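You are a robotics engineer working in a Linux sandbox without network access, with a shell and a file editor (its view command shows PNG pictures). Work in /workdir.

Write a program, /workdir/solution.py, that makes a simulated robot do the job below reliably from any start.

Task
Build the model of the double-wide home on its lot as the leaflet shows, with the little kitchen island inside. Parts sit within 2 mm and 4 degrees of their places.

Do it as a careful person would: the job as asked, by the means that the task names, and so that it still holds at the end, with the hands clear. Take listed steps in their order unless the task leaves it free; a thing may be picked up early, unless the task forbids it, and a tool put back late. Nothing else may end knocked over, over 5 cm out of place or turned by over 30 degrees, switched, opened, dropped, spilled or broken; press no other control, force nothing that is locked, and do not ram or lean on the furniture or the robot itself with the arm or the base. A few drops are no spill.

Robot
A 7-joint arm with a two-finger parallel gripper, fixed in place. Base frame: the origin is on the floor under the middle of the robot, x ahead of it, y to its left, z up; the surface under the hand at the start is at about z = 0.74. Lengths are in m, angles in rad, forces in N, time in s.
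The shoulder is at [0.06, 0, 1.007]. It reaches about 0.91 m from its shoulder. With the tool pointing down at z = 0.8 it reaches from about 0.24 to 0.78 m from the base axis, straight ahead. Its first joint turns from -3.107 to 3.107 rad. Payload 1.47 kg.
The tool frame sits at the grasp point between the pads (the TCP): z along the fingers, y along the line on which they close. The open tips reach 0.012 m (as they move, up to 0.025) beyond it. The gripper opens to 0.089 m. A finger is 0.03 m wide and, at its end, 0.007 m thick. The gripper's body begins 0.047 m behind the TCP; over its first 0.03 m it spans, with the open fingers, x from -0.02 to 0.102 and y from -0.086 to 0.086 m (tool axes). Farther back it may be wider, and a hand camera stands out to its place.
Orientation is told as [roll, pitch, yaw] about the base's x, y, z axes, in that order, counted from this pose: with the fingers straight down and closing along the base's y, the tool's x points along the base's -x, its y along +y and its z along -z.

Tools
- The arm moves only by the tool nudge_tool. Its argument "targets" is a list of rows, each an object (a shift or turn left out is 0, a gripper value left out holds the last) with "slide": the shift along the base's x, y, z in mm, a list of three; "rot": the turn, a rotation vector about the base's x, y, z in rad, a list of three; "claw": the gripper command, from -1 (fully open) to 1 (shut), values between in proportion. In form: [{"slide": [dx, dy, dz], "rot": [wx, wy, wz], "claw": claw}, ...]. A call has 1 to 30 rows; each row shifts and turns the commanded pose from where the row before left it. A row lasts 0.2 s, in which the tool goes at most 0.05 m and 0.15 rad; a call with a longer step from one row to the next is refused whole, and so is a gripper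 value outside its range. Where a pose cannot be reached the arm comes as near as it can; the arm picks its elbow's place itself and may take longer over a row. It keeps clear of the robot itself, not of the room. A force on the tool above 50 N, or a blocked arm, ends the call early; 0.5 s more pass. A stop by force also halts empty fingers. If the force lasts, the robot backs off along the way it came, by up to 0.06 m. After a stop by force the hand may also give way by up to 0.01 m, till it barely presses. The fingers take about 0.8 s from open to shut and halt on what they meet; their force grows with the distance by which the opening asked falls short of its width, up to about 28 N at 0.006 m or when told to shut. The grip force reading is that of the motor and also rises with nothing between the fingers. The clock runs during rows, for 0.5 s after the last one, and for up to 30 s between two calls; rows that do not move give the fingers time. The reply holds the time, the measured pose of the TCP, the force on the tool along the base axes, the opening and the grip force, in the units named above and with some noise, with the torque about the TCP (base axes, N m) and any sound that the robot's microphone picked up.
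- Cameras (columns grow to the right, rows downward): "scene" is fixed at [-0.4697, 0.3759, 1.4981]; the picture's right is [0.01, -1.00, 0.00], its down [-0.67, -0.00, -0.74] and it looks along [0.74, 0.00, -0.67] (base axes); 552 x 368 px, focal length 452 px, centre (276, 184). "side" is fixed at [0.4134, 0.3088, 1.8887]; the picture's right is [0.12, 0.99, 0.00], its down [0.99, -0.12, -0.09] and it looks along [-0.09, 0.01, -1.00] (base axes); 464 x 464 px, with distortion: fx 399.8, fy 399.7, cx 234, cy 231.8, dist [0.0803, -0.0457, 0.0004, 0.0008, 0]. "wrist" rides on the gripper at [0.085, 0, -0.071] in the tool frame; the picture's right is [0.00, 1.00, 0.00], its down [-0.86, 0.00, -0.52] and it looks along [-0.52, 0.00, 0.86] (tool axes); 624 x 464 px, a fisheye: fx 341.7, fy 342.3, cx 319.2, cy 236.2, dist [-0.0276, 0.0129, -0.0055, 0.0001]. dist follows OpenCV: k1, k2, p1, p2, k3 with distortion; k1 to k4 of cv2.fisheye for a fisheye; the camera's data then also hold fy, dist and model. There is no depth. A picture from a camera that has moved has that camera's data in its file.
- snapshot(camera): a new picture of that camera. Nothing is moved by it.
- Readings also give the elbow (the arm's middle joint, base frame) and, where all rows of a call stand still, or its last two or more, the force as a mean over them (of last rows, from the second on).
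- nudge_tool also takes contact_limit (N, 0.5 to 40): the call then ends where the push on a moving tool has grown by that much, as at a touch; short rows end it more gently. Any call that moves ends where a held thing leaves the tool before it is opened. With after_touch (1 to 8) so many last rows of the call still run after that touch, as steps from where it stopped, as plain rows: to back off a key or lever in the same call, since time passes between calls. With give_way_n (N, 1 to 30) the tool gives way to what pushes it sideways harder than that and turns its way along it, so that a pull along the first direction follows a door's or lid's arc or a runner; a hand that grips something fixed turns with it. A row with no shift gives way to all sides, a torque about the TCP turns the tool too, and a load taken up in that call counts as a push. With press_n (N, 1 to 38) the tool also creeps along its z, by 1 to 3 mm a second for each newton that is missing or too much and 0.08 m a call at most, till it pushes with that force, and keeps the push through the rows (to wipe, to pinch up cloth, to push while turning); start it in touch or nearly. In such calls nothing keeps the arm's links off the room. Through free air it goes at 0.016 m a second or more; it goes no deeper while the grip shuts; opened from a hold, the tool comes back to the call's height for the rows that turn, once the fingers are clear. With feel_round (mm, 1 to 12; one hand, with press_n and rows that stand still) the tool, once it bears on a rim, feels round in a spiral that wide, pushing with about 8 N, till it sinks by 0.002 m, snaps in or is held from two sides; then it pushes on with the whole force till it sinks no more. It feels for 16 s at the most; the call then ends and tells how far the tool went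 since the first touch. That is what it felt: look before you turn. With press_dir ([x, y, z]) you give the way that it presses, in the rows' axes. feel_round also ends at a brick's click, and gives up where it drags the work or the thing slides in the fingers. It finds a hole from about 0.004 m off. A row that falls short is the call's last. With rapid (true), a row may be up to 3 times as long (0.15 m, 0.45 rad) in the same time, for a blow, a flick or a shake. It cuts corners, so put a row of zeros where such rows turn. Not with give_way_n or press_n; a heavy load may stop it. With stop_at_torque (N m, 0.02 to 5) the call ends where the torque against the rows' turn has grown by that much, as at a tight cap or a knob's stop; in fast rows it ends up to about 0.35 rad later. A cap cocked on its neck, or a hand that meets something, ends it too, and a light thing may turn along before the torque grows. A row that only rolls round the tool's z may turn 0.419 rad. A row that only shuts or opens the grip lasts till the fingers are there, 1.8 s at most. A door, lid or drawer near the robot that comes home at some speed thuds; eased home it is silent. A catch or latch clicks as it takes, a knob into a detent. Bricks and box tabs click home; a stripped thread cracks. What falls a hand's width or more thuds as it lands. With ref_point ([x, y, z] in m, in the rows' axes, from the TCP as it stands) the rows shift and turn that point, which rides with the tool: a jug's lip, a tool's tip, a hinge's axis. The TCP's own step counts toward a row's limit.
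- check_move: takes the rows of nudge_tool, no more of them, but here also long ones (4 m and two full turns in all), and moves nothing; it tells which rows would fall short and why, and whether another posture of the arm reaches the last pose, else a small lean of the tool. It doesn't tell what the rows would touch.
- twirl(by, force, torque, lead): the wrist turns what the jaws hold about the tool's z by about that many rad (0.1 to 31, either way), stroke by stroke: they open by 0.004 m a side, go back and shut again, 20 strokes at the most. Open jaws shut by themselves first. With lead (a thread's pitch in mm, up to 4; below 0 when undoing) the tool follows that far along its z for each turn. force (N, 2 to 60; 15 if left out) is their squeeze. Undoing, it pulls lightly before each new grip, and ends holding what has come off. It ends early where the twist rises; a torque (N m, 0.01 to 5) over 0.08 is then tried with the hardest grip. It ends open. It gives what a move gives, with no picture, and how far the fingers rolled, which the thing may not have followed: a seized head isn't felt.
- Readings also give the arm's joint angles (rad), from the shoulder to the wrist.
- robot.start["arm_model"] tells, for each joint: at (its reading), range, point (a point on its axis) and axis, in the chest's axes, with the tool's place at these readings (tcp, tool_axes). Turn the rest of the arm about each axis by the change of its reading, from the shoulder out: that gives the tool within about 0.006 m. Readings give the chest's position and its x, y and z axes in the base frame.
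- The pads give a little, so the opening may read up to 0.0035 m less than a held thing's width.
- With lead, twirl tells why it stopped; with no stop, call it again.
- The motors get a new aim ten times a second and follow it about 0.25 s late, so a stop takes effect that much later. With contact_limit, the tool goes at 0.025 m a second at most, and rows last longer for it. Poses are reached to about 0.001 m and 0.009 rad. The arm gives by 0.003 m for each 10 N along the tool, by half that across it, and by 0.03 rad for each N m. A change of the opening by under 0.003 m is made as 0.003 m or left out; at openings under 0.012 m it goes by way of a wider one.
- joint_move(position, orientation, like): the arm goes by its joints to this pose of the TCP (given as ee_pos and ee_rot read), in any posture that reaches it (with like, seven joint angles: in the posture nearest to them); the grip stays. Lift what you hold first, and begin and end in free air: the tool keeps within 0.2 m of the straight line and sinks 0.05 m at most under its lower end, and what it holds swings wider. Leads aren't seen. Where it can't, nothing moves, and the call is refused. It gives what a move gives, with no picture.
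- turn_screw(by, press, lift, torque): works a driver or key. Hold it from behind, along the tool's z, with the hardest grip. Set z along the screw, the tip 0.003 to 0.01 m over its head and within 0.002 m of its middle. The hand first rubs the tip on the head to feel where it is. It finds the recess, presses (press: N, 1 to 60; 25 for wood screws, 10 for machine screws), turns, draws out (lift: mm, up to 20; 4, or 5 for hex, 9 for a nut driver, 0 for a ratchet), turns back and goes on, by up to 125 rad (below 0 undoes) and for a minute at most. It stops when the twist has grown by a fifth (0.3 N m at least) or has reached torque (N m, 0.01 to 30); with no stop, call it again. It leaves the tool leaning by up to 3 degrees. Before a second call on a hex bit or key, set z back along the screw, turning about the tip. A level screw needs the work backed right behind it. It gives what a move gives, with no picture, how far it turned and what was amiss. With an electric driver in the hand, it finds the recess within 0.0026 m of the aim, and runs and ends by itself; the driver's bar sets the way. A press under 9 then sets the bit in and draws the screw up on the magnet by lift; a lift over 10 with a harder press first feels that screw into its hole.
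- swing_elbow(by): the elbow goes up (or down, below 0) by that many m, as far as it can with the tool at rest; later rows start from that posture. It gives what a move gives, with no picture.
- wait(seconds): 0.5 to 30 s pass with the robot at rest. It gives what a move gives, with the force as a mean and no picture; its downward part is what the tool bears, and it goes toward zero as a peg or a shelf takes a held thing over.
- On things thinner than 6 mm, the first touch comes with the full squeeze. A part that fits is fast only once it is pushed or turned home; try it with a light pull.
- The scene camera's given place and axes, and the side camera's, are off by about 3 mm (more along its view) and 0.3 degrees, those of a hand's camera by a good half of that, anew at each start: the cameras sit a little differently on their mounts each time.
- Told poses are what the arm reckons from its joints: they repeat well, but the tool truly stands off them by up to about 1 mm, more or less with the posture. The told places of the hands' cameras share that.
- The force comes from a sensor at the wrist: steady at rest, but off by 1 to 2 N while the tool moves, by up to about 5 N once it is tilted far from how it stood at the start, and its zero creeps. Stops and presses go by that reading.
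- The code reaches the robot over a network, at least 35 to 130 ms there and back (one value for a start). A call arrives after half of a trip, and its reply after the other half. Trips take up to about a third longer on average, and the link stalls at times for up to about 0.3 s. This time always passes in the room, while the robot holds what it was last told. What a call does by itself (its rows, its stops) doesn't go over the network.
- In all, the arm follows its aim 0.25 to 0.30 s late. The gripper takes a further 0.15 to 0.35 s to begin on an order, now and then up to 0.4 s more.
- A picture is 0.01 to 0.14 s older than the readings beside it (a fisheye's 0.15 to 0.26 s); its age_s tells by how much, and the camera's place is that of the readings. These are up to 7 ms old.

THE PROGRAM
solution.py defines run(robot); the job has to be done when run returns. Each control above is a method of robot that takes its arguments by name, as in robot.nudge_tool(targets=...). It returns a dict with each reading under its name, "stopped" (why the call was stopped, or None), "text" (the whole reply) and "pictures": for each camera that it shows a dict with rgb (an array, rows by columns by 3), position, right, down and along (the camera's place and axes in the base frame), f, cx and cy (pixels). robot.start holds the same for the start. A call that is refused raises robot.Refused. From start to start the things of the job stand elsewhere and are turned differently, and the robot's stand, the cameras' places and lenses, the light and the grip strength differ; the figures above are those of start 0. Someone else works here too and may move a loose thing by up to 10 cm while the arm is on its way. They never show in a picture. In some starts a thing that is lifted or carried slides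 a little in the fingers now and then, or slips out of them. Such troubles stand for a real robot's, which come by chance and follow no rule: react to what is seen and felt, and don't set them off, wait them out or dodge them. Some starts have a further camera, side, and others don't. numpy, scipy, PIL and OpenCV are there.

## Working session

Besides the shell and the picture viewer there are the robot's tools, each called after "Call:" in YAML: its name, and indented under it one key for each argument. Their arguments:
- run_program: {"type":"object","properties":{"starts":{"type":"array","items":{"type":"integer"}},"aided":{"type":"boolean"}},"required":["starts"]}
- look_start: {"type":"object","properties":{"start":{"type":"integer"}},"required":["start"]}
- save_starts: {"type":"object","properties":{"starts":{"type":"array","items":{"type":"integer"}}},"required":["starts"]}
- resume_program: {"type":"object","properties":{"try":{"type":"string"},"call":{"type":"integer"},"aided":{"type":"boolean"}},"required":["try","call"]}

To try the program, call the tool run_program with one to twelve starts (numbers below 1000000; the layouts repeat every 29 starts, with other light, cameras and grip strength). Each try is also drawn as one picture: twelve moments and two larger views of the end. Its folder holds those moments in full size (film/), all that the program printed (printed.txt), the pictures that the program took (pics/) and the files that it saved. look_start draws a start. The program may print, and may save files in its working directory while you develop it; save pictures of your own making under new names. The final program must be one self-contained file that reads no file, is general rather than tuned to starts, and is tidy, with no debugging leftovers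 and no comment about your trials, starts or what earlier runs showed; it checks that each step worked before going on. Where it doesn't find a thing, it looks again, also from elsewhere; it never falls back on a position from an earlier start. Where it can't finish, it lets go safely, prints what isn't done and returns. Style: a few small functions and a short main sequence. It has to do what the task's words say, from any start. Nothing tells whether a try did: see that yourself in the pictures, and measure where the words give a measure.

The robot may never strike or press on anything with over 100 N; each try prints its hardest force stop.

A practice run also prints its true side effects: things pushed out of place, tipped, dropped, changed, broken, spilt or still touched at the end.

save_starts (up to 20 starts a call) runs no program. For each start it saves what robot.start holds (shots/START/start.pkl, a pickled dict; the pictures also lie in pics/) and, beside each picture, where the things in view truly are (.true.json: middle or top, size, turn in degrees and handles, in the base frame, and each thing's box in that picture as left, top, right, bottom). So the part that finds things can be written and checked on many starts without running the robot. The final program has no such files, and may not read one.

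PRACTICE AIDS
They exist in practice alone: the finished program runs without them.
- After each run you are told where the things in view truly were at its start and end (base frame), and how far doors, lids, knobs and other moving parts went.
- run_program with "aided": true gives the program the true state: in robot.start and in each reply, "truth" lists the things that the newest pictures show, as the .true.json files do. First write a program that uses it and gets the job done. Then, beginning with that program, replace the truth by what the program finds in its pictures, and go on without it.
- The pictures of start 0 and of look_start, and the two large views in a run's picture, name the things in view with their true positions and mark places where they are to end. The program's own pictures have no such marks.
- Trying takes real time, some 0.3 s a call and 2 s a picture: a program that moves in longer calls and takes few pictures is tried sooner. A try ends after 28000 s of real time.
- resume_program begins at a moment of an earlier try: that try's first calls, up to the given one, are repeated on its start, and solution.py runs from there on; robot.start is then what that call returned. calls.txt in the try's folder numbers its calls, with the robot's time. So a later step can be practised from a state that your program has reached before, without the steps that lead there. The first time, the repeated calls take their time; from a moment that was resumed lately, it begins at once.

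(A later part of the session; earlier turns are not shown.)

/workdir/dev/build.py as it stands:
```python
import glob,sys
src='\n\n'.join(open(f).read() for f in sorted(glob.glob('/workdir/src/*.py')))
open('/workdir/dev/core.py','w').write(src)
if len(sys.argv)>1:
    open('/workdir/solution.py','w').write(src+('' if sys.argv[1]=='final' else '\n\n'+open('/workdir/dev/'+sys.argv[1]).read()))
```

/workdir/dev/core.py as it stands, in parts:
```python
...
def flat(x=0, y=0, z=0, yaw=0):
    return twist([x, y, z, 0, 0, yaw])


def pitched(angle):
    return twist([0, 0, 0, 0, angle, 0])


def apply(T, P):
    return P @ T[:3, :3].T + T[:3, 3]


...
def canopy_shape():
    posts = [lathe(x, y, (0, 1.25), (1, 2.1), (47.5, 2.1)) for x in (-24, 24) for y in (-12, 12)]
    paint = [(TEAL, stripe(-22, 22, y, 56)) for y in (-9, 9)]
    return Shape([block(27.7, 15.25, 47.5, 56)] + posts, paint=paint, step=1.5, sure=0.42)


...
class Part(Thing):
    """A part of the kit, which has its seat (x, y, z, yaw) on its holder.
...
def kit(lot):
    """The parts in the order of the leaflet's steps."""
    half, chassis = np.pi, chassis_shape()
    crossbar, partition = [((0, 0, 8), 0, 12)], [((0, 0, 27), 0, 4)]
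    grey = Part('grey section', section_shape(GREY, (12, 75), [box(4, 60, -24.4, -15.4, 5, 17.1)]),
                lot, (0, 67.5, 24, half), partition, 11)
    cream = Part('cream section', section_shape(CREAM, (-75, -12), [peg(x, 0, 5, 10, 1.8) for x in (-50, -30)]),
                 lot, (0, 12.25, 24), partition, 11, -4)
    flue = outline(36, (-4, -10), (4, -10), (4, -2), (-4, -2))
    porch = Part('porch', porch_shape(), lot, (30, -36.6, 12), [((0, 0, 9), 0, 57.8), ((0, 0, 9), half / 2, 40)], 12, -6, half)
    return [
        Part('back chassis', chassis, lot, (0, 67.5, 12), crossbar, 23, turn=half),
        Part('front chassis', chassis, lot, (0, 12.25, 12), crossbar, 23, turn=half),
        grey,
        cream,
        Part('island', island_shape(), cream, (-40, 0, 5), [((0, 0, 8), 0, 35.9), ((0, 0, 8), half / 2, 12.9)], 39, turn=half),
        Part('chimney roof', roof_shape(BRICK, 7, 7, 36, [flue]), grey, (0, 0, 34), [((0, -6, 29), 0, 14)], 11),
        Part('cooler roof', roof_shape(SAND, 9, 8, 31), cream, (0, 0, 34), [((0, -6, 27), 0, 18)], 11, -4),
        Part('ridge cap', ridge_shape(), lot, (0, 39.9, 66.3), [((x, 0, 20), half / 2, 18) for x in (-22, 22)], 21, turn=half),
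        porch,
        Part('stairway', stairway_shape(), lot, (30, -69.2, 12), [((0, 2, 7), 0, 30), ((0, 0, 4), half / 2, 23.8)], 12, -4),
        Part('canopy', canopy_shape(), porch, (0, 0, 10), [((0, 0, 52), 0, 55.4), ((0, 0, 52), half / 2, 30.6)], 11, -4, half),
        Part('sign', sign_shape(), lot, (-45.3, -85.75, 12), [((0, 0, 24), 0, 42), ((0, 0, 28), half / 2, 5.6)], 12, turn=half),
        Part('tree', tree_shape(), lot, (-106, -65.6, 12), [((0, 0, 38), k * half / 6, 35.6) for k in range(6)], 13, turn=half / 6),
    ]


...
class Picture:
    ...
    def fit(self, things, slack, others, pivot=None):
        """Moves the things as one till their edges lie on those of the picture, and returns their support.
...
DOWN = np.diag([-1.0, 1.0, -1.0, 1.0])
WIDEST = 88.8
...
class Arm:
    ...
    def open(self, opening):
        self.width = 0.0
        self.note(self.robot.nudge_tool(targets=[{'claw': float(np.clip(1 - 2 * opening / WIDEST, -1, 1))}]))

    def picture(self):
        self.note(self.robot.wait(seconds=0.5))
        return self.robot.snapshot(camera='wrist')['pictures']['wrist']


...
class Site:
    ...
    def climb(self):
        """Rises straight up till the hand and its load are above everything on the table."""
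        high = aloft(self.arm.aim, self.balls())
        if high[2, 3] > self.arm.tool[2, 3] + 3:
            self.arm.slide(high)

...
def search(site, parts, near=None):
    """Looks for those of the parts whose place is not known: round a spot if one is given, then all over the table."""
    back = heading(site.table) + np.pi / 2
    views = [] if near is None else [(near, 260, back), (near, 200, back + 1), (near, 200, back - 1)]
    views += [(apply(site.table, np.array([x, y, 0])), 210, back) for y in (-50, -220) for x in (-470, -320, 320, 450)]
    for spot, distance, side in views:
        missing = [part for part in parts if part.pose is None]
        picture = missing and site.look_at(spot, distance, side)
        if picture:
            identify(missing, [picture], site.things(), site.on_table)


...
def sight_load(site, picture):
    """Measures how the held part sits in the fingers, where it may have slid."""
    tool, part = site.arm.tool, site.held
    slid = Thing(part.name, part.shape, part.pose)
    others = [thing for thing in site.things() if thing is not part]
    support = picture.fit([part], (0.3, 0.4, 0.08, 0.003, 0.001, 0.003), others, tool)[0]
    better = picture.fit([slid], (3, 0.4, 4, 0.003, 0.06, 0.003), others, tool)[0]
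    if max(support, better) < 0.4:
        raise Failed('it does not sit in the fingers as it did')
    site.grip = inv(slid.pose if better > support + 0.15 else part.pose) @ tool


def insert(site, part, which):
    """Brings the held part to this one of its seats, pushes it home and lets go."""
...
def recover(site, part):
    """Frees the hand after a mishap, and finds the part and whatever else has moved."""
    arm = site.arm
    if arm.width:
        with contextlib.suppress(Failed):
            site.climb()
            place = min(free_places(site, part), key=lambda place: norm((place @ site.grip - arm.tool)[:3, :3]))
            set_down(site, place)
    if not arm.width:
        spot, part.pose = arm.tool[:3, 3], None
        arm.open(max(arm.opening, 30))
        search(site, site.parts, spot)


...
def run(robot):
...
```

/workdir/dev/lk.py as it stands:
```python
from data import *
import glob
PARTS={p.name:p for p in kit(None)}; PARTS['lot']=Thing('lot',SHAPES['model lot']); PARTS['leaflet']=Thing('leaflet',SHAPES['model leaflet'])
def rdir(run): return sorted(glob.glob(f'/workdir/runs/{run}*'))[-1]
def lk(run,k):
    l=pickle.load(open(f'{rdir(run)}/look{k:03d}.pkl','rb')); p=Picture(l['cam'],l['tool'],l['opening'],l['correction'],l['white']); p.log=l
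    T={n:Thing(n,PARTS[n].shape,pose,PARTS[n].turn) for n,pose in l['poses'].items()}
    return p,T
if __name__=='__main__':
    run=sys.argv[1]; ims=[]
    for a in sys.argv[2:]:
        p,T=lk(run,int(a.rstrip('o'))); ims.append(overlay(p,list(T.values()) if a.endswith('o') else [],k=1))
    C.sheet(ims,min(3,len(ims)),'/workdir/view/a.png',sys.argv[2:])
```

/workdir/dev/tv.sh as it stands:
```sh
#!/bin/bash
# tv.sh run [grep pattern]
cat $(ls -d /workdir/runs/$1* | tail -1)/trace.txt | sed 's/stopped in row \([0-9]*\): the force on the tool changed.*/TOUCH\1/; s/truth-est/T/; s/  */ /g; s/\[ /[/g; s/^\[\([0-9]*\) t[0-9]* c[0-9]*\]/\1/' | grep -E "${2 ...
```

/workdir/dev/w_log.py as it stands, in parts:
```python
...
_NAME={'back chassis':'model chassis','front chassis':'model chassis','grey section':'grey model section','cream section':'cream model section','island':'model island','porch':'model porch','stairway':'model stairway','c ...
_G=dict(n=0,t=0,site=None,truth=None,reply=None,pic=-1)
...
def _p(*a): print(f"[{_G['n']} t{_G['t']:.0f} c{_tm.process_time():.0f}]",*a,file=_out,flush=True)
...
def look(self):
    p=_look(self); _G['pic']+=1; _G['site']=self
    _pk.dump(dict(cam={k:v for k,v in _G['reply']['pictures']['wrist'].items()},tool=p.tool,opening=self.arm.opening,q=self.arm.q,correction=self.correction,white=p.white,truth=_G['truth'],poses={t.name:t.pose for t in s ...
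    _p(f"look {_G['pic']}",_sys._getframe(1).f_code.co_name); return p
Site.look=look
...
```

View /workdir/runs/015_start9/film.png

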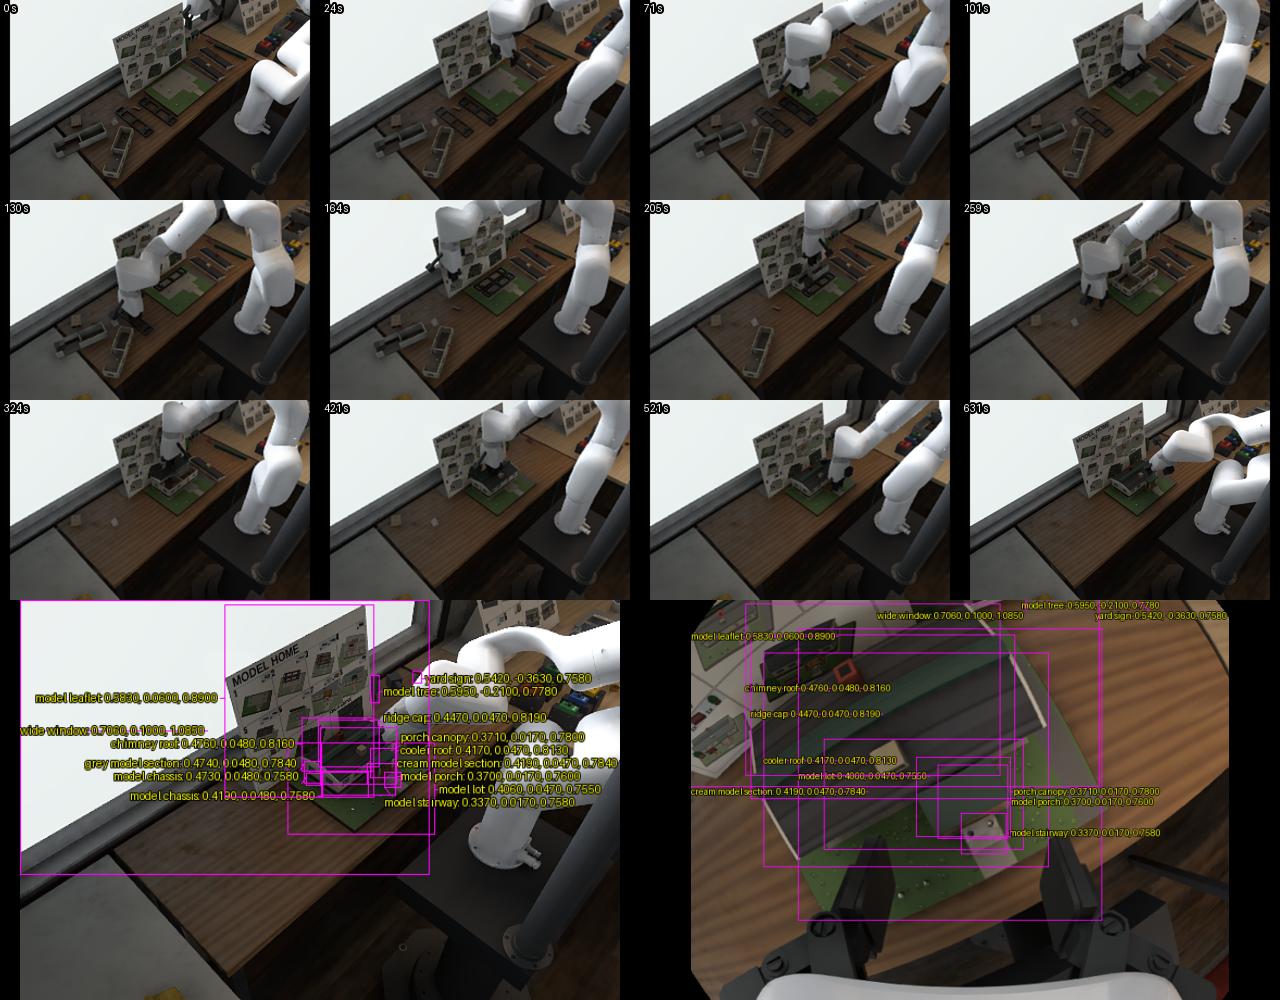

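```bash
cd /workdir; dev/tv.sh 015_start9 | cut -c1-170 | grep -vE "identify|slide" | sed -n '331,385p'; echo; dev/tv.sh 015_start1 | cut -c1-170 | grep -vE "slide" | tail -32
```

```text
345 fit lot+9 0.74/460 [0.36 0.07 0.32] [1.62 2.52 0.55] T [-0.9 1.03 -0.5 ] yaw 0.2 tilt 0
345 fit stairway+0 0.71/113 [0.39 0.24 0.03] [-0.15 0.18 -0.14] T [1.14 0.7 1.86] yaw 0.1 tilt 0
345 fit stairway+0 0.72/113 [-0.51 0.23 0.87] [-0.15 14.06 -0.06] T [1.66 0.68 2.64] yaw 0.1 tilt 0
348 look 76 sight
348 fit lot+9 0.79/429 [-0.02 -0.41 0.44] [0.74 2.39 -0.52] T [-0.53 1.01 -0.56] yaw 0.2 tilt 0
348 fit stairway+0 0.82/91 [-0.32 0.07 -0.01] [0.06 0.08 -0.2 ] T [0.85 0.76 0.94] yaw 0.1 tilt 0
348 fit stairway+0 0.81/91 [-0.44 0.01 -0.42] [0.19 21.78 -0.29] T [0.37 0.7 0.43] yaw 0.1 tilt 0
350 nudge [0.01 0.03 -11.5 ] -> [331.8 17.2 791.7] F [-1.2 0.7 0.3] op 30.1 TOUCH8
353 look 77 sight
353 fit lot+9 0.75/429 [0.06 0.07 0.58] [-1.5 1.33 -0.01] T [-0.61 1.05 -0.52] yaw 0.2 tilt 0
353 fit stairway+0 0.83/89 [0.14 0.3 0.01] [-0.09 0.16 -0.23] T [0.63 1.36 1.16] yaw 0.1 tilt 0
353 fit stairway+0 0.85/89 [0.19 0.34 -0.51] [-0.07 22.49 -0.26] T [-0.03 1.4 0.54] yaw 0.1 tilt 0
356 nudge [-0.02 0.02 -11.5 ] -> [332. 17.2 791.8] F [-1.1 0.5 0.5] op 30.1 TOUCH7
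359 look 78 sight
359 fit lot+9 0.75/428 [-0.11 0.14 0.55] [-0.11 2.61 -0.32] T [-0.75 0.95 -0.62] yaw 0.2 tilt 0
359 fit stairway+0 0.84/89 [-0.01 -0.17 0. ] [0.54 0.1 -0.54] T [0.67 1.18 1.59] yaw 0.1 tilt 0
359 fit stairway+0 0.82/89 [0.09 -0.22 -0.56] [0.51 21.61 -0.44] T [-0.03 1.13 0.93] yaw 0.1 tilt 0
363 nudge [-0. 0.03 -11.5 ] -> [332.4 16.9 791.9] F [-4.8 0.7 1.7] op 30.1 TOUCH6
366 look 79 sight
366 fit lot+9 0.73/407 [0.21 0.3 0.53] [-2.99 4.65 -1.98] T [-1.11 1.27 -0.46] yaw 0.3 tilt 0
366 fit stairway+0 0.77/89 [-0.05 -0.31 -0. ] [0.51 0.04 -0.35] T [0.85 0.63 1.86] yaw 0.3 tilt 1
366 fit stairway+0 0.80/89 [-0.4 -0.28 0.35] [0.61 4.73 -0.48] T [1.08 0.65 2.19] yaw 0.3 tilt 1
370 nudge [-0.03 0.05 -11.5 ] -> [331.9 16.3 791.5] F [-1.3 0.5 0.6] op 30.1 TOUCH7
373 look 80 sight
373 fit lot+9 0.77/429 [-0.19 0.12 0.81] [-2.27 2.13 0.9 ] T [-1.17 0.95 -0.72] yaw 0.3 tilt 0
373 fit stairway+0 0.81/89 [-0.07 -0.04 -0. ] [0.25 0.01 -0.31] T [1.31 1.22 1.27] yaw 0.3 tilt 0
373 fit stairway+0 0.82/89 [0.25 -0.07 -0.59] [0.31 8.74 -0.34] T [0.73 1.2 0.65] yaw 0.3 tilt 0
375 nudge [-0.03 0.02 -11.5 ] -> [332.4 16.3 791.9] F [-2.1 0.7 0.4] op 30.1 TOUCH7
378 look 81 sight
378 fit lot+9 0.70/401 [0.36 -0.2 0.38] [-3.13 4.29 -1.24] T [-0.98 1.37 -0.29] yaw 0.3 tilt 0
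378 fit stairway+0 0.82/89 [-0.04 0.29 -0. ] [0.05 0.03 -0.37] T [0.75 0.82 0.97] yaw 0.4 tilt 0
378 fit stairway+0 0.82/89 [0.06 0.28 -0.27] [0.03 7.55 -0.32] T [0.44 0.82 0.66] yaw 0.4 tilt 0
382 nudge [-0.04 0.05 -11.5 ] -> [332.5 17.9 791.8] F [-1.6 0.5 0.3] op 30.1 TOUCH7
385 look 82 sight
385 fit lot+9 0.78/406 [-0.24 0.1 0.39] [-3.29 1.02 1.88] T [-1. 0.95 -0.19] yaw 0.2 tilt 0
385 fit stairway+0 0.80/89 [0.13 -0.08 0.01] [0.38 0.06 -0.39] T [1.16 0.76 0.98] yaw 0.4 tilt 0
385 fit stairway+0 0.81/89 [-0.15 -0.07 0.39] [0.25 0.17 -0.26] T [1.45 0.77 1.36] yaw 0.4 tilt 0
389 nudge [-0.04 0.01 -11.5 ] -> [333.4 17.1 791.9] F [-2.2 0.5 0.1] op 30.1 TOUCH5
392 look 83 sight
392 fit lot+9 0.77/427 [0.17 0.8 0.67] [-1.67 1.6 -0.24] T [-0.76 1.13 -0.6 ] yaw 0.3 tilt 0
392 fit stairway+0 0.80/89 [0.08 0.18 0. ] [-0.14 -0.05 -0.01] T [0.7 0.8 1.48] yaw 0.3 tilt 0
392 fit stairway+0 0.79/90 [-0.34 0.2 0.75] [-0.19 -8.85 0.02] T [1.37 0.82 2.25] yaw 0.3 tilt 0
396 nudge [-0.02 0.02 -11.5 ] -> [331.6 17.1 785.1] F [1.4 0.1 0.1] op 30.1 
397 nudge [0 0 0] 0.09684684684684697 -> [330.4 16.5 785. ] F [-1.2 0.5 0. ] op 40.0 
400 look 84 check_seat
400 fit lot+9 0.78/483 [-0.16 0.3 0.34] [1.02 1.64 1.57] T [-0.99 0.84 -0.46] yaw 0.2 tilt 0
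400 fit stairway+0 0.66/103 [0.51 -0.01 0.09] [-1.06 -1.24 -1.73] T [-0.7 1.15 -0.43] yaw 0.3 tilt 0
400 PLAN canopy 0.8 w55.4 at [-0. -4. 57.82] pitch 0 head 90
402 nudge [0 0 0] -0.47297297297297325 -> [330.1 17. 879.8] F [-1. 0.5 -0.2] op 64.6 
407 look 85 pick
407 fit tree+0 0.55/157 [-1.24 0.01 0.42] [-1.54 -1.33 6.78] T [1.31 0.58 -0.95] yaw 14.0 tilt 0
408 nudge [0. 0. -47.82] -> [619.4 -316.2 826.9] F [-0.9 0.5 0.1] op 64.6 
410 look 86 pick
410 fit canopy+0 0.79/291 [0.4 1.01 0.29] [0.16 0.22 2.53] T [0.72 0.65 -0.08] yaw -0.5 tilt 0
410 fit tree+0 0.56/160 [-0.23 -0.47 0.64] [-1.24 -1.33 15.74] T [1.48 1.05 -1.59] yaw 13.1 tilt 0

91 look 20 sight
91 fit lot+1 0.76/594 [0.13 0.12 0.36] [-2.27 0.31 0.07] T [-0.16 -1.58 -0.33] yaw 0.1 tilt 0
91 fit front chassis+0 0.35/629 [1.06 -0.23 0.07] [-1.13 0.06 2.56] T [0.85 -0.51 -3.98] yaw 0.3 tilt 1
91 fit front chassis+0 0.80/621 [-0.88 0.16 3.74] [2.11 15.85 -3.59] T [-0.68 -1.02 -0.31] yaw -0.0 tilt 1
94 look 21 sight
94 fit lot+1 0.73/631 [0.16 0.25 0.31] [-2.48 0.08 -0.1 ] T [0.08 -1.71 -0.27] yaw 0.1 tilt 0
94 fit front chassis+0 0.79/623 [0.14 0.31 -0.01] [0.47 -0.34 -0.79] T [-0.19 -1.28 -0.23] yaw -0.1 tilt 0
94 fit front chassis+0 0.79/623 [0.19 0.3 0. ] [0.4 -3.21 -0.88] T [-0.22 -1.28 -0.23] yaw -0.1 tilt 0
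98 nudge [0.06 0.01 -22.5 ] -> [362. -62.2 786.3] F [-0.7 0.5 0.4] op 12.1 TOUCH19
99 nudge [0 0 0] 0.5022522522522522 -> [362. -62.2 786.3] F [-0.4 0.4 -0.5] op 22.0 
102 look 22 check_seat
102 fit lot+1 0.76/734 [-0.09 0.27 0.19] [-1.13 0.28 0.26] T [0.3 -1.58 -0.18] yaw 0.1 tilt 0
102 fit front chassis+0 0.79/702 [-0.05 -0.09 0.01] [-4.65 -1.78 2.45] T [0.08 -1.01 -0.2 ] yaw -0.1 tilt 0
102 PLAN grey section 1.2 w4 at [0. 4. 37.65] pitch 0 head 90
104 nudge [0 0 0] 0.6846846846846847 -> [361.7 -62.4 880.7] F [-0.4 0.4 0. ] op 14.0 
110 look 23 pick
110 fit grey section+0 0.87/998 [0.25 0.43 -0.69] [3.01 0.14 -2.27] T [-0.54 -1.33 0.18] yaw -0.4 tilt 0
110 fit cream section+0 0.81/369 [0.14 -0.05 -0.27] [1.47 -0.27 -0.62] T [0.02 -1.46 0.21] yaw -0.2 tilt 0
110 fit island+0 0.76/206 [-0.58 0.06 -0.25] [0.01 -0.2 -2.16] T [-0.88 -2.14 -0.27] yaw -0.2 tilt 0
110 fit stairway+0 0.76/206 [0.26 0.39 -0.11] [0. -0.04 -7.04] T [-0.63 -1.28 0.19] yaw 0.6 tilt 0
111 nudge [0.26 0.32 -73.12] -> [357.2 402.2 807.2] F [-0.3 0.6 -0.1] op 14.0 
113 look 24 pick
113 fit grey section+0 0.21/761 [-10.07 1.48 -0.3 ] [-1.35 -0.04 15.18] T [-51.46 -27.76 0.48] yaw -0.3 tilt 0
113 fit cream section+0 0.69/190 [0.32 0.29 0.03] [-0.59 0.15 1.19] T [0.34 -1.15 0.17] yaw -0.3 tilt 0
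113 fit island+0 0.73/222 [-0.42 -0.16 -0.63] [0.05 0.25 1.97] T [-1.11 -1.76 0.37] yaw -0.3 tilt 0
113 fit stairway+0 0.85/197 [-0.69 0.16 -0.12] [-0.09 -0.1 -2.9 ] T [-0.92 -0.62 0.31] yaw 0.8 tilt 0
113 FAILED something has been moved
114 nudge [0 0 0] 0.32432432432432434 -> [357.3 402.2 807.5] F [-0.1 0.6 0.2] op 30.1 
119 look 25 look_at
119 identify grey section - 
119 identify ridge cap - 
119 END
```

```bash
cd /workdir; dev/tv.sh 015_start9 | cut -c1-170 | grep -vE "identify|slide" | sed -n '386,420p'; dev/tv.sh 015_start1 | cut -c1-170 | head -40; cd dev; export OMP_NUM_THREADS=1 OPENBLAS_NUM_THREADS=1; python3 lk.py 015_start1 25o 4o 5o
```

```text
411 nudge [-1.03 0.33 -29.71] -> [618.3 -315.6 797.2] F [-1.2 0.3 0.1] op 64.6 
413 look 87 pick
413 fit canopy+0 0.81/327 [-0.28 -0.4 0.34] [-0.61 0.85 -3.37] T [0.32 0.87 -0.41] yaw -0.3 tilt 0
413 fit tree+0 0.56/154 [0.34 -1.15 0.91] [2.29 1.96 30.81] T [0.77 2.14 -2.51] yaw 11.4 tilt 0
414 nudge [0 0 0] 1.0 -> [618.3 -315.7 797.6] F [-1.2 0.4 0. ] op 55.7 
421 look 88 sight
421 fit lot+10 0.83/1042 [-0.14 -0.08 0.11] [-3.5 2.68 2.29] T [-0.83 0.57 -0.06] yaw 0.0 tilt 0
421 fit porch+0 0.80/111 [0.16 -0.24 0. ] [0.06 -0.01 0.13] T [-0.47 0.41 -0.11] yaw 0.0 tilt 0
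421 fit canopy+0 0.75/266 [-0.07 0.43 0.02] [-0.18 -0.21 -0.44] T [-0.08 0.72 -0.98] yaw 0.4 tilt 0
421 fit canopy+0 0.82/263 [0.15 0.43 0.68] [-1.19 -14.17 0.13] T [0.12 0.74 -0.27] yaw 0.4 tilt 0
422 nudge [0.55 0.66 -83.89] -> [362.8 16.4 830.7] F [-1.3 0.6 0.2] op 55.7 
424 look 89 sight
424 fit lot+10 0.84/612 [0.29 0.29 0.62] [-1.25 -0.36 2.12] T [-1. 0.75 -0.56] yaw -0.1 tilt 0
424 fit porch+0 0.84/61 [0.04 -0.03 -0.01] [-0.04 0.21 -0.68] T [-0.72 0.6 -0.6 ] yaw -0.1 tilt 0
424 fit canopy+0 0.67/217 [-0.19 0.38 0.03] [0.93 0.05 0.7 ] T [-0.42 1.24 -0.86] yaw 0.1 tilt 0
424 fit canopy+0 0.72/201 [-0.71 0.35 0.72] [-0.05 12.4 1.26] T [-0.26 1.24 -0.21] yaw 0.1 tilt 0
427 look 90 sight
427 fit lot+10 0.82/589 [0.27 0.15 0.34] [-1.7 3. -0.96] T [-1.15 1.04 -0.36] yaw -0.0 tilt 0
427 fit porch+0 0.75/66 [0.06 0.06 0.01] [-0.02 0.27 -0.78] T [-0.78 0.81 -0.34] yaw 0.0 tilt 0
427 fit canopy+0 0.64/199 [0.28 0.19 0.06] [0.85 0.07 1. ] T [-0.8 0.91 -0.5 ] yaw 0.2 tilt 0
427 fit canopy+0 0.69/202 [-0.1 0.2 0.63] [0.62 13.11 1.57] T [-0.79 0.93 0.03] yaw 0.2 tilt 0
430 nudge [-0.02 0.03 -10.5 ] -> [367.5 16.9 818.3] F [-1. 0.5 0.3] op 55.7 
431 nudge [0 0 0] -0.4797297297297298 -> [367.5 16.9 818.3] F [-1. 0.3 0.2] op 65.6 
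434 look 91 check_seat
434 fit lot+10 0.87/498 [-0.32 -0.2 1. ] [-5.32 -4.3 0.87] T [-0.86 0.68 -0.68] yaw -0.1 tilt 0
434 fit canopy+0 0.44/171 [-1.9 1.04 0.01] [-14.48 -6.6 6.91] T [-1.14 -1.8 -10.99] yaw -0.4 tilt 0
434 FAILED it does not sit in its place
435 nudge [0 0 0] -0.4774774774774777 -> [367.3 17.2 838.5] F [-0.7 0.4 0.1] op 65.6 
439 look 92 look_at
439 END
5 look 0 look_at
5 identify lot - 
8 look 1 look_at
8 identify lot [352.24 -59.43 738.04] T [-1.21 -4.56 1.96] yaw 0.3 tilt 0
8 identify leaflet [541.03 13.84 739.77] T [20.32 -2.63 0.22] yaw -0.2 tilt 0
12 look 2 look_at
17 look 3 look_at
20 look 4 look_at
23 look 5 look_at
27 look 6 look_at
30 look 7 look_at
30 fit lot+0 0.75/911 [-0.07 -0.14 -0.73] [-0.09 2.69 -0.23] T [-1.08 -4.58 2.69] yaw 0.3 tilt 0
30 fit lot+0 0.82/826 [3.27 -3.34 -0.08] [-0.75 0.92 0.17] T [1.71 -0.91 2.05] yaw 0.3 tilt 0
30 fit lot+0 0.83/875 [2.84 0.8 0.1 ] [2.58 0.52 -0.33] T [-2.3 -1.82 1.85] yaw 0.3 tilt 0
30 fit lot+0 0.91/210 [0.3 -1.68 -0.12] [2.17 -2.85 5.23] T [0.46 -4.1 2.08] yaw 0.0 tilt 0
30 fit lot+0 0.85/486 [0.44 -1.54 -0.48] [-0.88 1.88 1.49] T [0.25 -3.92 2.44] yaw 0.2 tilt 0
30 fit lot+0 0.81/641 [0.82 -0.6 1.07] [-2.49 3.65 0.96] T [-0.75 -3.63 0.89] yaw 0.3 tilt 0
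30 fit lot+0 0.81/524 [0.51 -0.28 1.59] [-1.54 4.52 -0.17] T [-1.02 -3.96 0.36] yaw 0.3 tilt 0
30 CALIB [1.1 -0.03 -1.8 ] [-0.36 3.6 -1.96]
30 identify back chassis [372.2 152.31 739.89] T [-0.2 -1.31 0.11] yaw -0.2 tilt 0
30 identify front chassis [350.45 231.44 740.29] T [-0.45 -1.44 -0.29] yaw 0.0 tilt 0
30 identify grey section [357.27 397.91 740.51] T [-0.29 -0.96 -0.51] yaw -0.6 tilt 0
30 identify cream section [310.73 307.05 739.65] T [0.28 -1.13 0.35] yaw -0.2 tilt 0
30 identify island [408.84 465.73 740.02] T [-0.84 -2.73 -0.52] yaw -0.3 tilt 0
30 identify chimney roof [350.54 -353.11 740.53] T [-0.52 -1.11 -0.52] yaw -0.1 tilt 0
30 identify cooler roof [409.94 -269.13 740.52] T [-0.91 -1.13 -1.02] yaw 0.2 tilt 0
30 identify ridge cap - 
30 identify porch [519.43 408.24 740.58] T [0.57 -1.24 -0.58] yaw -0.3 tilt 0
30 identify stairway [471.1 325.31 739.92] T [-1.1 -1.3 0.08] yaw 0.2 tilt 0
30 identify canopy [480.5 -432.26 740.16] T [-0.49 -0.74 -0.16] yaw -0.3 tilt 0
30 identify sign [246.51 -421.85 740.05] T [-0.5 -1.11 -0.05] yaw 0.4 tilt 0
30 identify tree [547.71 -438.85 740.37] T [0.28 -1.16 -0.37] yaw 10.1 tilt 0
30 PLAN back chassis 1.8 w12 at [0. 0. 31.02] pitch 0 head 90
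31 nudge [0 0 0] 0.5045045045045045 -> [366.8 -468.2 925.6] F [-0.4 0.5 -0.3] op 22.0 
37 look 8 pick
37 fit back chassis+0 0.74/821 [-0.07 0.43 0.14] [-1.5 0.5 -2.89] T [-0.26 -0.87 -0.02] yaw 0.0 tilt 0
37 fit front chassis+0 0.79/533 [0.02 -0.31 -0.1 ] [0.96 -0.38 1.74] T [-0.47 -1.12 -0.19] yaw -0.1 tilt 0
37 fit cream section+0 0.90/250 [-0.1 -0.3 0.3] [-1.71 0.33 -0.81] T [0.19 -1.39 0.04] yaw -0.1 tilt 0
38 nudge [0.05 -0.48 -79.53] -> [372.2 152.4 800.2] F [-0.3 0.4 -0.4] op 22.0 
40 look 9 pick
```

View /workdir/view/a.png

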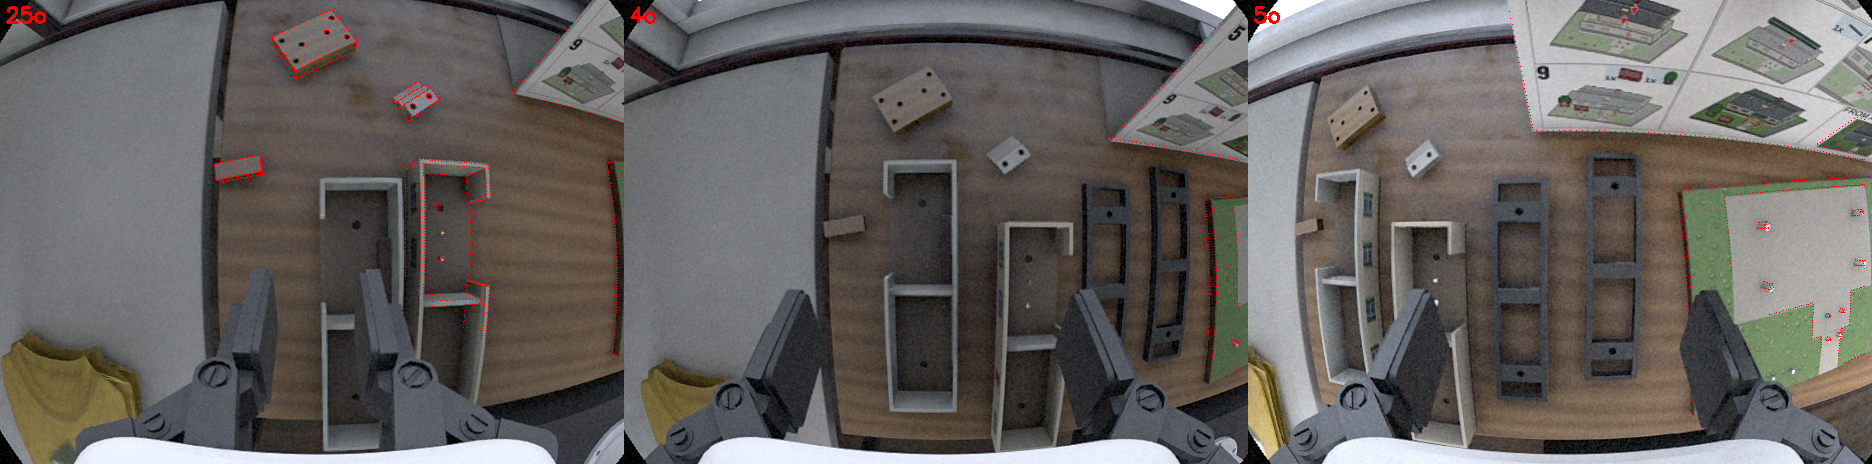

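```bash
cd /workdir/dev; export OMP_NUM_THREADS=1 OPENBLAS_NUM_THREADS=1; cat zoom.py; python3 zoom.py 015_start9 tree 3 170 85 86 87 5 6 7
```

```text
from lk import *
# zoom.py run name k size look...   : plain crop above, graded overlay (refitted) below
run,name,k,size=sys.argv[1],sys.argv[2],int(sys.argv[3]),int(sys.argv[4]); top=[];bot=[]
for a in sys.argv[5:]:
    p,T=lk(run,int(a)); t=T[name]; o=list(T.values())
    if p.log['held']==name: r=p.fit([t],(1,.5,1,.003,.003,.003),o,p.tool)
    else: r=p.fit([t],(1,1,.7,.003,.003,.01),o)
    c=p.project(apply(t.pose,(t.shape.low+t.shape.high)/2)); print(a,r)
    top.append(graded(p,[Thing('',t.shape,flat(z=-1e4))],[],k,(size,size*2//3),c)); bot.append(graded(p,[t],o,k,(size,size*2//3),c))
cv2.imwrite('/workdir/view/a.png',np.vstack([np.hstack(top),np.hstack(bot)]))
85 (np.float64(0.5260708042909373), 157)
86 (np.float64(0.5557041652369308), 159)
87 (np.float64(0.573700818789896), 151)Traceback (most recent call last):
  File "/workdir/dev/zoom.py", line 5, in <module>
    p,T=lk(run,int(a)); t=T[name]; o=list(T.values())
                          ~^^^^^^
KeyError: 'tree'
```

View /workdir/view/a.png

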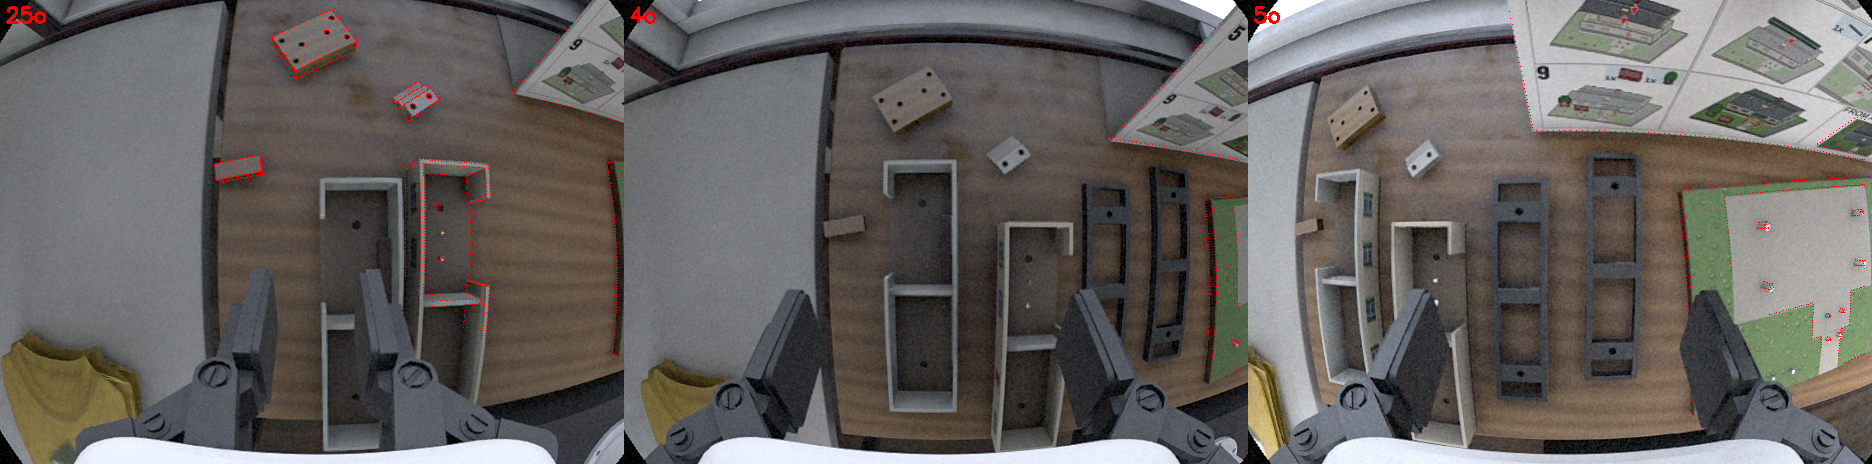

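```bash
cd /workdir/dev; export OMP_NUM_THREADS=1 OPENBLAS_NUM_THREADS=1; python3 zoom.py 015_start9 tree 2 270 85 86 87
```

```text
85 (np.float64(0.5260708042909373), 157)
86 (np.float64(0.5557041652369308), 159)
87 (np.float64(0.573700818789896), 151)
```

View /workdir/view/a.png

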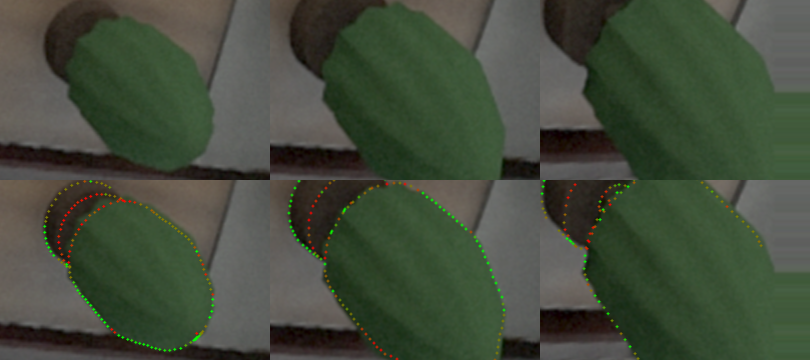

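```bash
cd /workdir; python3 - <<'E'
import re
def sub(f,a,b):
    s=open(f).read(); assert s.count(a)==1,(f,a,s.count(a)); open(f,'w').write(s.replace(a,b))
sub('src/20_kit.py',"Part('canopy', canopy_shape(), porch, (0, 0, 10), [((0, 0, 52), 0, 55.4), ((0, 0, 52), half / 2, 30.6)], 11, -4, half)","Part('canopy', canopy_shape(), porch, (0, 0, 0), [((0, 0, 52), 0, 55.4), ((0, 0, 52), half / 2, 30.6)], 21, -4, half)")
sub('src/60_site.py',"[(near, 260, back), (near, 200, back + 1), (near, 200, back - 1)]","[(near, 280, back), (near, 250, back + 1), (near, 250, back - 1)]")
sub('src/60_site.py',"np.array([x, y, 0])), 210, back) for y in (-50, -220) for x in (-470, -320, 320, 450)]","np.array([x, y, 0])), 250, back) for y in (-220, -50) for x in (-470, -320, 320, 450)]")
sub('src/70_job.py',"        arm.open(max(arm.opening, 30))\n","        arm.open(max(arm.opening, 14))\n        site.climb()\n        arm.open(WIDEST)\n")
sub('src/70_job.py',"better = picture.fit([slid], (3, 0.4, 4, 0.003, 0.06, 0.003), others, tool)[0]","level = tool @ pitched(np.arctan2(-tool[2, 0], -tool[2, 2]))\n    better = picture.fit([slid], (0.6, 0.4, 4, 0.003, 0.05, 0.003), others, level)[0]")
sub('dev/w_log.py',"""    _p(f"look {_G['pic']}",_sys._getframe(1).f_code.co_name); return p""","""    x=''
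    if self.arm.width and _G['truth']:
        th=self.held; c=[t for t in _G['truth'] if t['name']==_NAME.get(th.name,th.name)]
        if c:
            mid=apply(th.pose,(th.shape.low+th.shape.high)/2); t=min(c,key=lambda t:norm(1000*np.array(t['centre'])-mid)); x=f"INHAND {apply(inv(p.tool),1000*np.array(t['centre']))-apply(inv(_G['grip0']),(th.shape.low+th.shape.high)/2)} tilt {t['tilt']}"
    _p(f"look {_G['pic']}",_sys._getframe(1).f_code.co_name,x); return p""")
open('dev/w_log.py','a').write('''
_pick=pick
def pick(site,*a):
    _pick(site,*a); _G['grip0']=site.grip
''')
E
python3 - <<'E'
import sys; sys.path.insert(0,'/workdir/dev')
import subprocess; subprocess.run('python3 dev/build.py w_log.py',shell=True,cwd='/workdir')
from core import *
tool=flat(yaw=0.3)@pitched(0.4)@DOWN
print((tool @ pitched(np.arctan2(-tool[2, 0], -tool[2, 2])))[:3,:3].round(2))
E
```

```text
[[-0.96 -0.3  -0.  ]
 [-0.3   0.96 -0.  ]
 [ 0.    0.   -1.  ]]
```

Call:
run_program:
  starts: [1,2,3,4]
  aided: true

```text
start 1: the program ran to its end; ended at 953 s after 593 calls; force stops 0; side effects: none; picture: runs/016_start1/film.png
truly, at the start (base frame, m): model lot middle [0.351, -0.064, 0.755], turned -83.0 degrees; model chassis middle [0.372, 0.151, 0.746], turned 0.0 degrees; model chassis middle [0.35, 0.23, 0.746], turned 0.0 degrees; cream model section middle [0.311, 0.306, 0.76], turned -180.0 degrees; grey model section middle [0.357, 0.397, 0.76], turned 0.0 degrees; model island middle [0.408, 0.463, 0.746], turned -81.0 degrees; cooler roof middle [0.409, -0.272, 0.755], turned -1.0 degrees; chimney roof middle [0.35, -0.356, 0.758], turned 0.0 degrees; ridge cap middle [0.358, -0.501, 0.752], turned 93.0 degrees; model porch middle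 [0.52, 0.407, 0.748], turned -59.0 degrees; model stairway middle [0.47, 0.324, 0.746], turned 127.0 degrees; porch canopy middle [0.48, -0.433, 0.768], turned -36.0 degrees; model tree middle [0.548, -0.44, 0.778], turned 90.0 degrees; yard sign middle [0.246, -0.423, 0.758], turned 150.0 degrees; wide window middle [0.656, 0.0, 1.085], slid to -0.0 (shut 0.0, open 0.3); model leaflet middle [0.54, 0.011, 0.89], turned -90.0 degrees
truly, at the end (base frame, m): model lot middle [0.351, -0.064, 0.755], turned -83.0 degrees; model chassis middle [0.418, -0.056, 0.758], turned -83.0 degrees; model chassis middle [0.363, -0.062, 0.758], turned 97.0 degrees; cream model section middle [0.363, -0.062, 0.784], turned -83.0 degrees; grey model section middle [0.418, -0.055, 0.784], turned 97.0 degrees; model island middle [0.358, -0.022, 0.775], turned -83.0 degrees; cooler roof middle [0.361, -0.062, 0.813], turned -83.0 degrees; chimney roof middle [0.42, -0.054, 0.816], turned 97.0 degrees; ridge cap middle [0.39, -0.058, 0.819], turned 97.0 degrees; model porch middle [0.319, -0.098, 0.76], turned 97.0 degrees; model stairway middle [0.286, -0.101, 0.758], turned -83.0 degrees; porch canopy middle [0.319, -0.097, 0.78], turned -83.0 degrees; model tree middle [0.548, -0.44, 0.778], turned 90.0 degrees; yard sign middle [0.261, -0.029, 0.77], turned -84.0 degrees; red double breaker middle [0.215, -0.585, 0.777], turned -90.0 degrees; blue breaker middle [0.215, -0.654, 0.777], turned -90.0 degrees
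truly, parts that move: wide window slides from 0 (shut) to 300 (open) mm: -0 at the start, -0 to -0 on the way, -0 at the end
stairway: it slipped out of the fingers
sign: it does not sit in its place
Not done: ['sign', 'tree']

start 2: the program ran to its end; ended at 975 s after 658 calls; force stops 0; side effects: none; picture: runs/016_start2/film.png
truly, at the start (base frame, m): model lot middle [0.31, 0.307, 0.755], turned -48.0 degrees; model chassis middle [0.179, 0.454, 0.746], turned 44.0 degrees; model chassis middle [0.098, 0.49, 0.746], turned 44.0 degrees; cream model section middle [0.065, 0.576, 0.76], turned 40.0 degrees; grey model section middle [-0.015, 0.699, 0.76], turned -92.0 degrees; model island middle [0.193, 0.596, 0.746], turned 154.0 degrees; cooler roof middle [0.47, 0.18, 0.755], turned 47.0 degrees; chimney roof middle [0.523, 0.086, 0.758], turned 49.0 degrees; ridge cap middle [0.702, 0.087, 0.752], turned 49.0 degrees; model porch middle [0.204, 0.656, 0.748], turned -45.0 degrees; model stairway middle [0.162, 0.699, 0.746], turned 27.0 degrees; porch canopy middle [0.611, 0.271, 0.768], turned 97.0 degrees; model tree middle [0.646, 0.193, 0.778], turned -160.0 degrees; yard sign middle [0.659, 0.12, 0.758], turned -87.0 degrees; model leaflet middle [0.422, 0.481, 0.89], turned -45.0 degrees; wide window middle [0.499, 0.57, 1.085], slid to -0.0 (shut 0.0, open 0.3)
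truly, at the end (base frame, m): model lot middle [0.311, 0.307, 0.755], turned -48.0 degrees; model chassis middle [0.362, 0.352, 0.758], turned 132.0 degrees; model chassis middle [0.321, 0.315, 0.758], turned 132.0 degrees; cream model section middle [0.321, 0.315, 0.784], turned -48.0 degrees; grey model section middle [0.362, 0.352, 0.784], turned 132.0 degrees; model island middle [0.295, 0.345, 0.775], turned 132.0 degrees; cooler roof middle [0.32, 0.314, 0.813], turned -48.0 degrees; chimney roof middle [0.365, 0.354, 0.82], turned 132.0 degrees; ridge cap middle [0.343, 0.334, 0.819], turned 132.0 degrees; model porch middle [0.304, 0.261, 0.76], turned -48.0 degrees; model stairway middle [0.279, 0.239, 0.758], turned -49.0 degrees; porch canopy middle [0.304, 0.262, 0.78], turned -48.0 degrees; model tree middle [0.519, 0.133, 0.778], turned 19.0 degrees; yard sign middle [0.217, 0.284, 0.77], turned -48.0 degrees; red double breaker middle [0.601, -0.156, 0.777], turned -45.0 degrees; blue breaker middle [0.65, -0.204, 0.777], turned -45.0 degrees
truly, parts that move: wide window slides from 0 (shut) to 300 (open) mm: -0 at the start, -0 to -0 on the way, -0 at the end
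back chassis: it slipped out of the fingers
grey section: it slipped out of the fingers
tree: it does not go home
Not done: ['tree']

start 3: the program ran to its end; ended at 247 s after 128 calls; force stops 0; side effects: none; picture: runs/016_start3/film.png
truly, at the start (base frame, m): model lot middle [0.353, 0.287, 0.755], turned -45.0 degrees; model chassis middle [0.199, 0.422, 0.746], turned 47.0 degrees; model chassis middle [0.108, 0.479, 0.746], turned 45.0 degrees; cream model section middle [0.078, 0.577, 0.76], turned 50.0 degrees; grey model section middle [-0.021, 0.64, 0.76], turned 53.0 degrees; model island middle [0.142, 0.737, 0.746], turned -142.0 degrees; cooler roof middle [0.479, 0.138, 0.755], turned 47.0 degrees; chimney roof middle [0.573, 0.051, 0.758], turned 44.0 degrees; ridge cap middle [0.613, -0.011, 0.752], turned -140.0 degrees; model porch middle [0.228, 0.683, 0.748], turned -87.0 degrees; model stairway middle [0.265, 0.627, 0.746], turned -45.0 degrees; porch canopy middle [0.641, 0.261, 0.768], turned -42.0 degrees; model tree middle [0.682, 0.166, 0.778], turned -8.0 degrees; yard sign middle [0.713, 0.231, 0.758], turned 157.0 degrees; model leaflet middle [0.454, 0.441, 0.89], turned -46.0 degrees; wide window middle [0.535, 0.535, 1.085], slid to -0.0 (shut 0.0, open 0.3)
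truly, at the end (base frame, m): model lot middle [0.353, 0.287, 0.755], turned -45.0 degrees; model chassis middle [0.333, 0.366, 0.767], turned -21.0 degrees; model chassis middle [0.108, 0.479, 0.746], turned 45.0 degrees; cream model section middle [0.078, 0.577, 0.76], turned 50.0 degrees; grey model section middle [-0.021, 0.64, 0.76], turned 53.0 degrees; model island middle [0.142, 0.737, 0.746], turned -142.0 degrees; cooler roof middle [0.479, 0.138, 0.755], turned 47.0 degrees; chimney roof middle [0.573, 0.051, 0.758], turned 44.0 degrees; ridge cap middle [0.613, -0.011, 0.752], turned -140.0 degrees; model porch middle [0.228, 0.683, 0.748], turned -87.0 degrees; model stairway middle [0.265, 0.627, 0.746], turned -45.0 degrees; porch canopy middle [0.641, 0.261, 0.768], turned -42.0 degrees; model tree middle [0.682, 0.166, 0.778], turned -8.0 degrees; yard sign middle [0.713, 0.231, 0.758], turned 157.0 degrees; red double breaker middle [0.636, -0.191, 0.777], turned -45.0 degrees; green breaker middle [0.548, -0.261, 0.777], turned -45.0 degrees
truly, parts that move: wide window slides from 0 (shut) to 300 (open) mm: -0 at the start, -0 to -0 on the way, -0 at the end
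back chassis: it slipped out of the fingers
back chassis: the hand met something on its way
back chassis: it slipped out of the fingers
Not done: ['back chassis', 'front chassis', 'grey section', 'cream section', 'island', 'chimney roof', 'cooler roof', 'ridge cap', 'porch', 'stairway', 'canopy', 'sign', 'tree']

start 4: the program ran to its end; ended at 1061 s after 713 calls; force stops 0; side effects: none; picture: runs/016_start4/film.png
truly, at the start (base frame, m): model lot middle [0.449, 0.048, 0.755], turned -84.0 degrees; model chassis middle [0.434, 0.259, 0.746], turned 1.0 degrees; model chassis middle [0.449, 0.364, 0.746], turned -8.0 degrees; cream model section middle [0.361, 0.521, 0.76], turned -95.0 degrees; grey model section middle [0.472, 0.565, 0.76], turned 96.0 degrees; model island middle [0.66, 0.538, 0.746], turned 142.0 degrees; cooler roof middle [0.459, -0.16, 0.755], turned 2.0 degrees; chimney roof middle [0.43, -0.247, 0.758], turned 4.0 degrees; ridge cap middle [0.422, -0.35, 0.752], turned 10.0 degrees; model porch middle [0.613, 0.41, 0.748], turned -122.0 degrees; model stairway middle [0.56, 0.486, 0.746], turned -3.0 degrees; porch canopy middle [0.646, -0.173, 0.768], turned -92.0 degrees; model tree middle [0.585, -0.288, 0.778], turned -77.0 degrees; yard sign middle [0.608, -0.228, 0.758], turned -1.0 degrees; model leaflet middle [0.639, 0.098, 0.89], turned -90.0 degrees; wide window middle [0.756, 0.1, 1.085], slid to -0.0 (shut 0.0, open 0.3)
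truly, at the end (base frame, m): model lot middle [0.448, 0.047, 0.755], turned -84.0 degrees; model chassis middle [0.515, 0.054, 0.758], turned 96.0 degrees; model chassis middle [0.461, 0.048, 0.758], turned -84.0 degrees; cream model section middle [0.46, 0.048, 0.784], turned -84.0 degrees; grey model section middle [0.515, 0.054, 0.784], turned 96.0 degrees; model island middle [0.456, 0.088, 0.775], turned -84.0 degrees; cooler roof middle [0.459, 0.048, 0.813], turned -84.0 degrees; chimney roof middle [0.517, 0.055, 0.816], turned 96.0 degrees; ridge cap middle [0.489, 0.052, 0.819], turned -84.0 degrees; model porch middle [0.415, 0.013, 0.76], turned -84.0 degrees; model stairway middle [0.383, 0.009, 0.758], turned -84.0 degrees; porch canopy middle [0.416, 0.013, 0.78], turned -84.0 degrees; model tree middle [0.499, -0.192, 0.778], turned -30.0 degrees; yard sign middle [0.359, 0.083, 0.77], turned 96.0 degrees; red double breaker middle [0.315, -0.485, 0.777], turned -90.0 degrees; blue breaker middle [0.315, -0.554, 0.777], turned -90.0 degrees
truly, parts that move: wide window slides from 0 (shut) to 300 (open) mm: -0 at the start, -0 to -0 on the way, -0 at the end
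island: the hand met something on its way
tree: it does not go home
Not done: ['tree']
```

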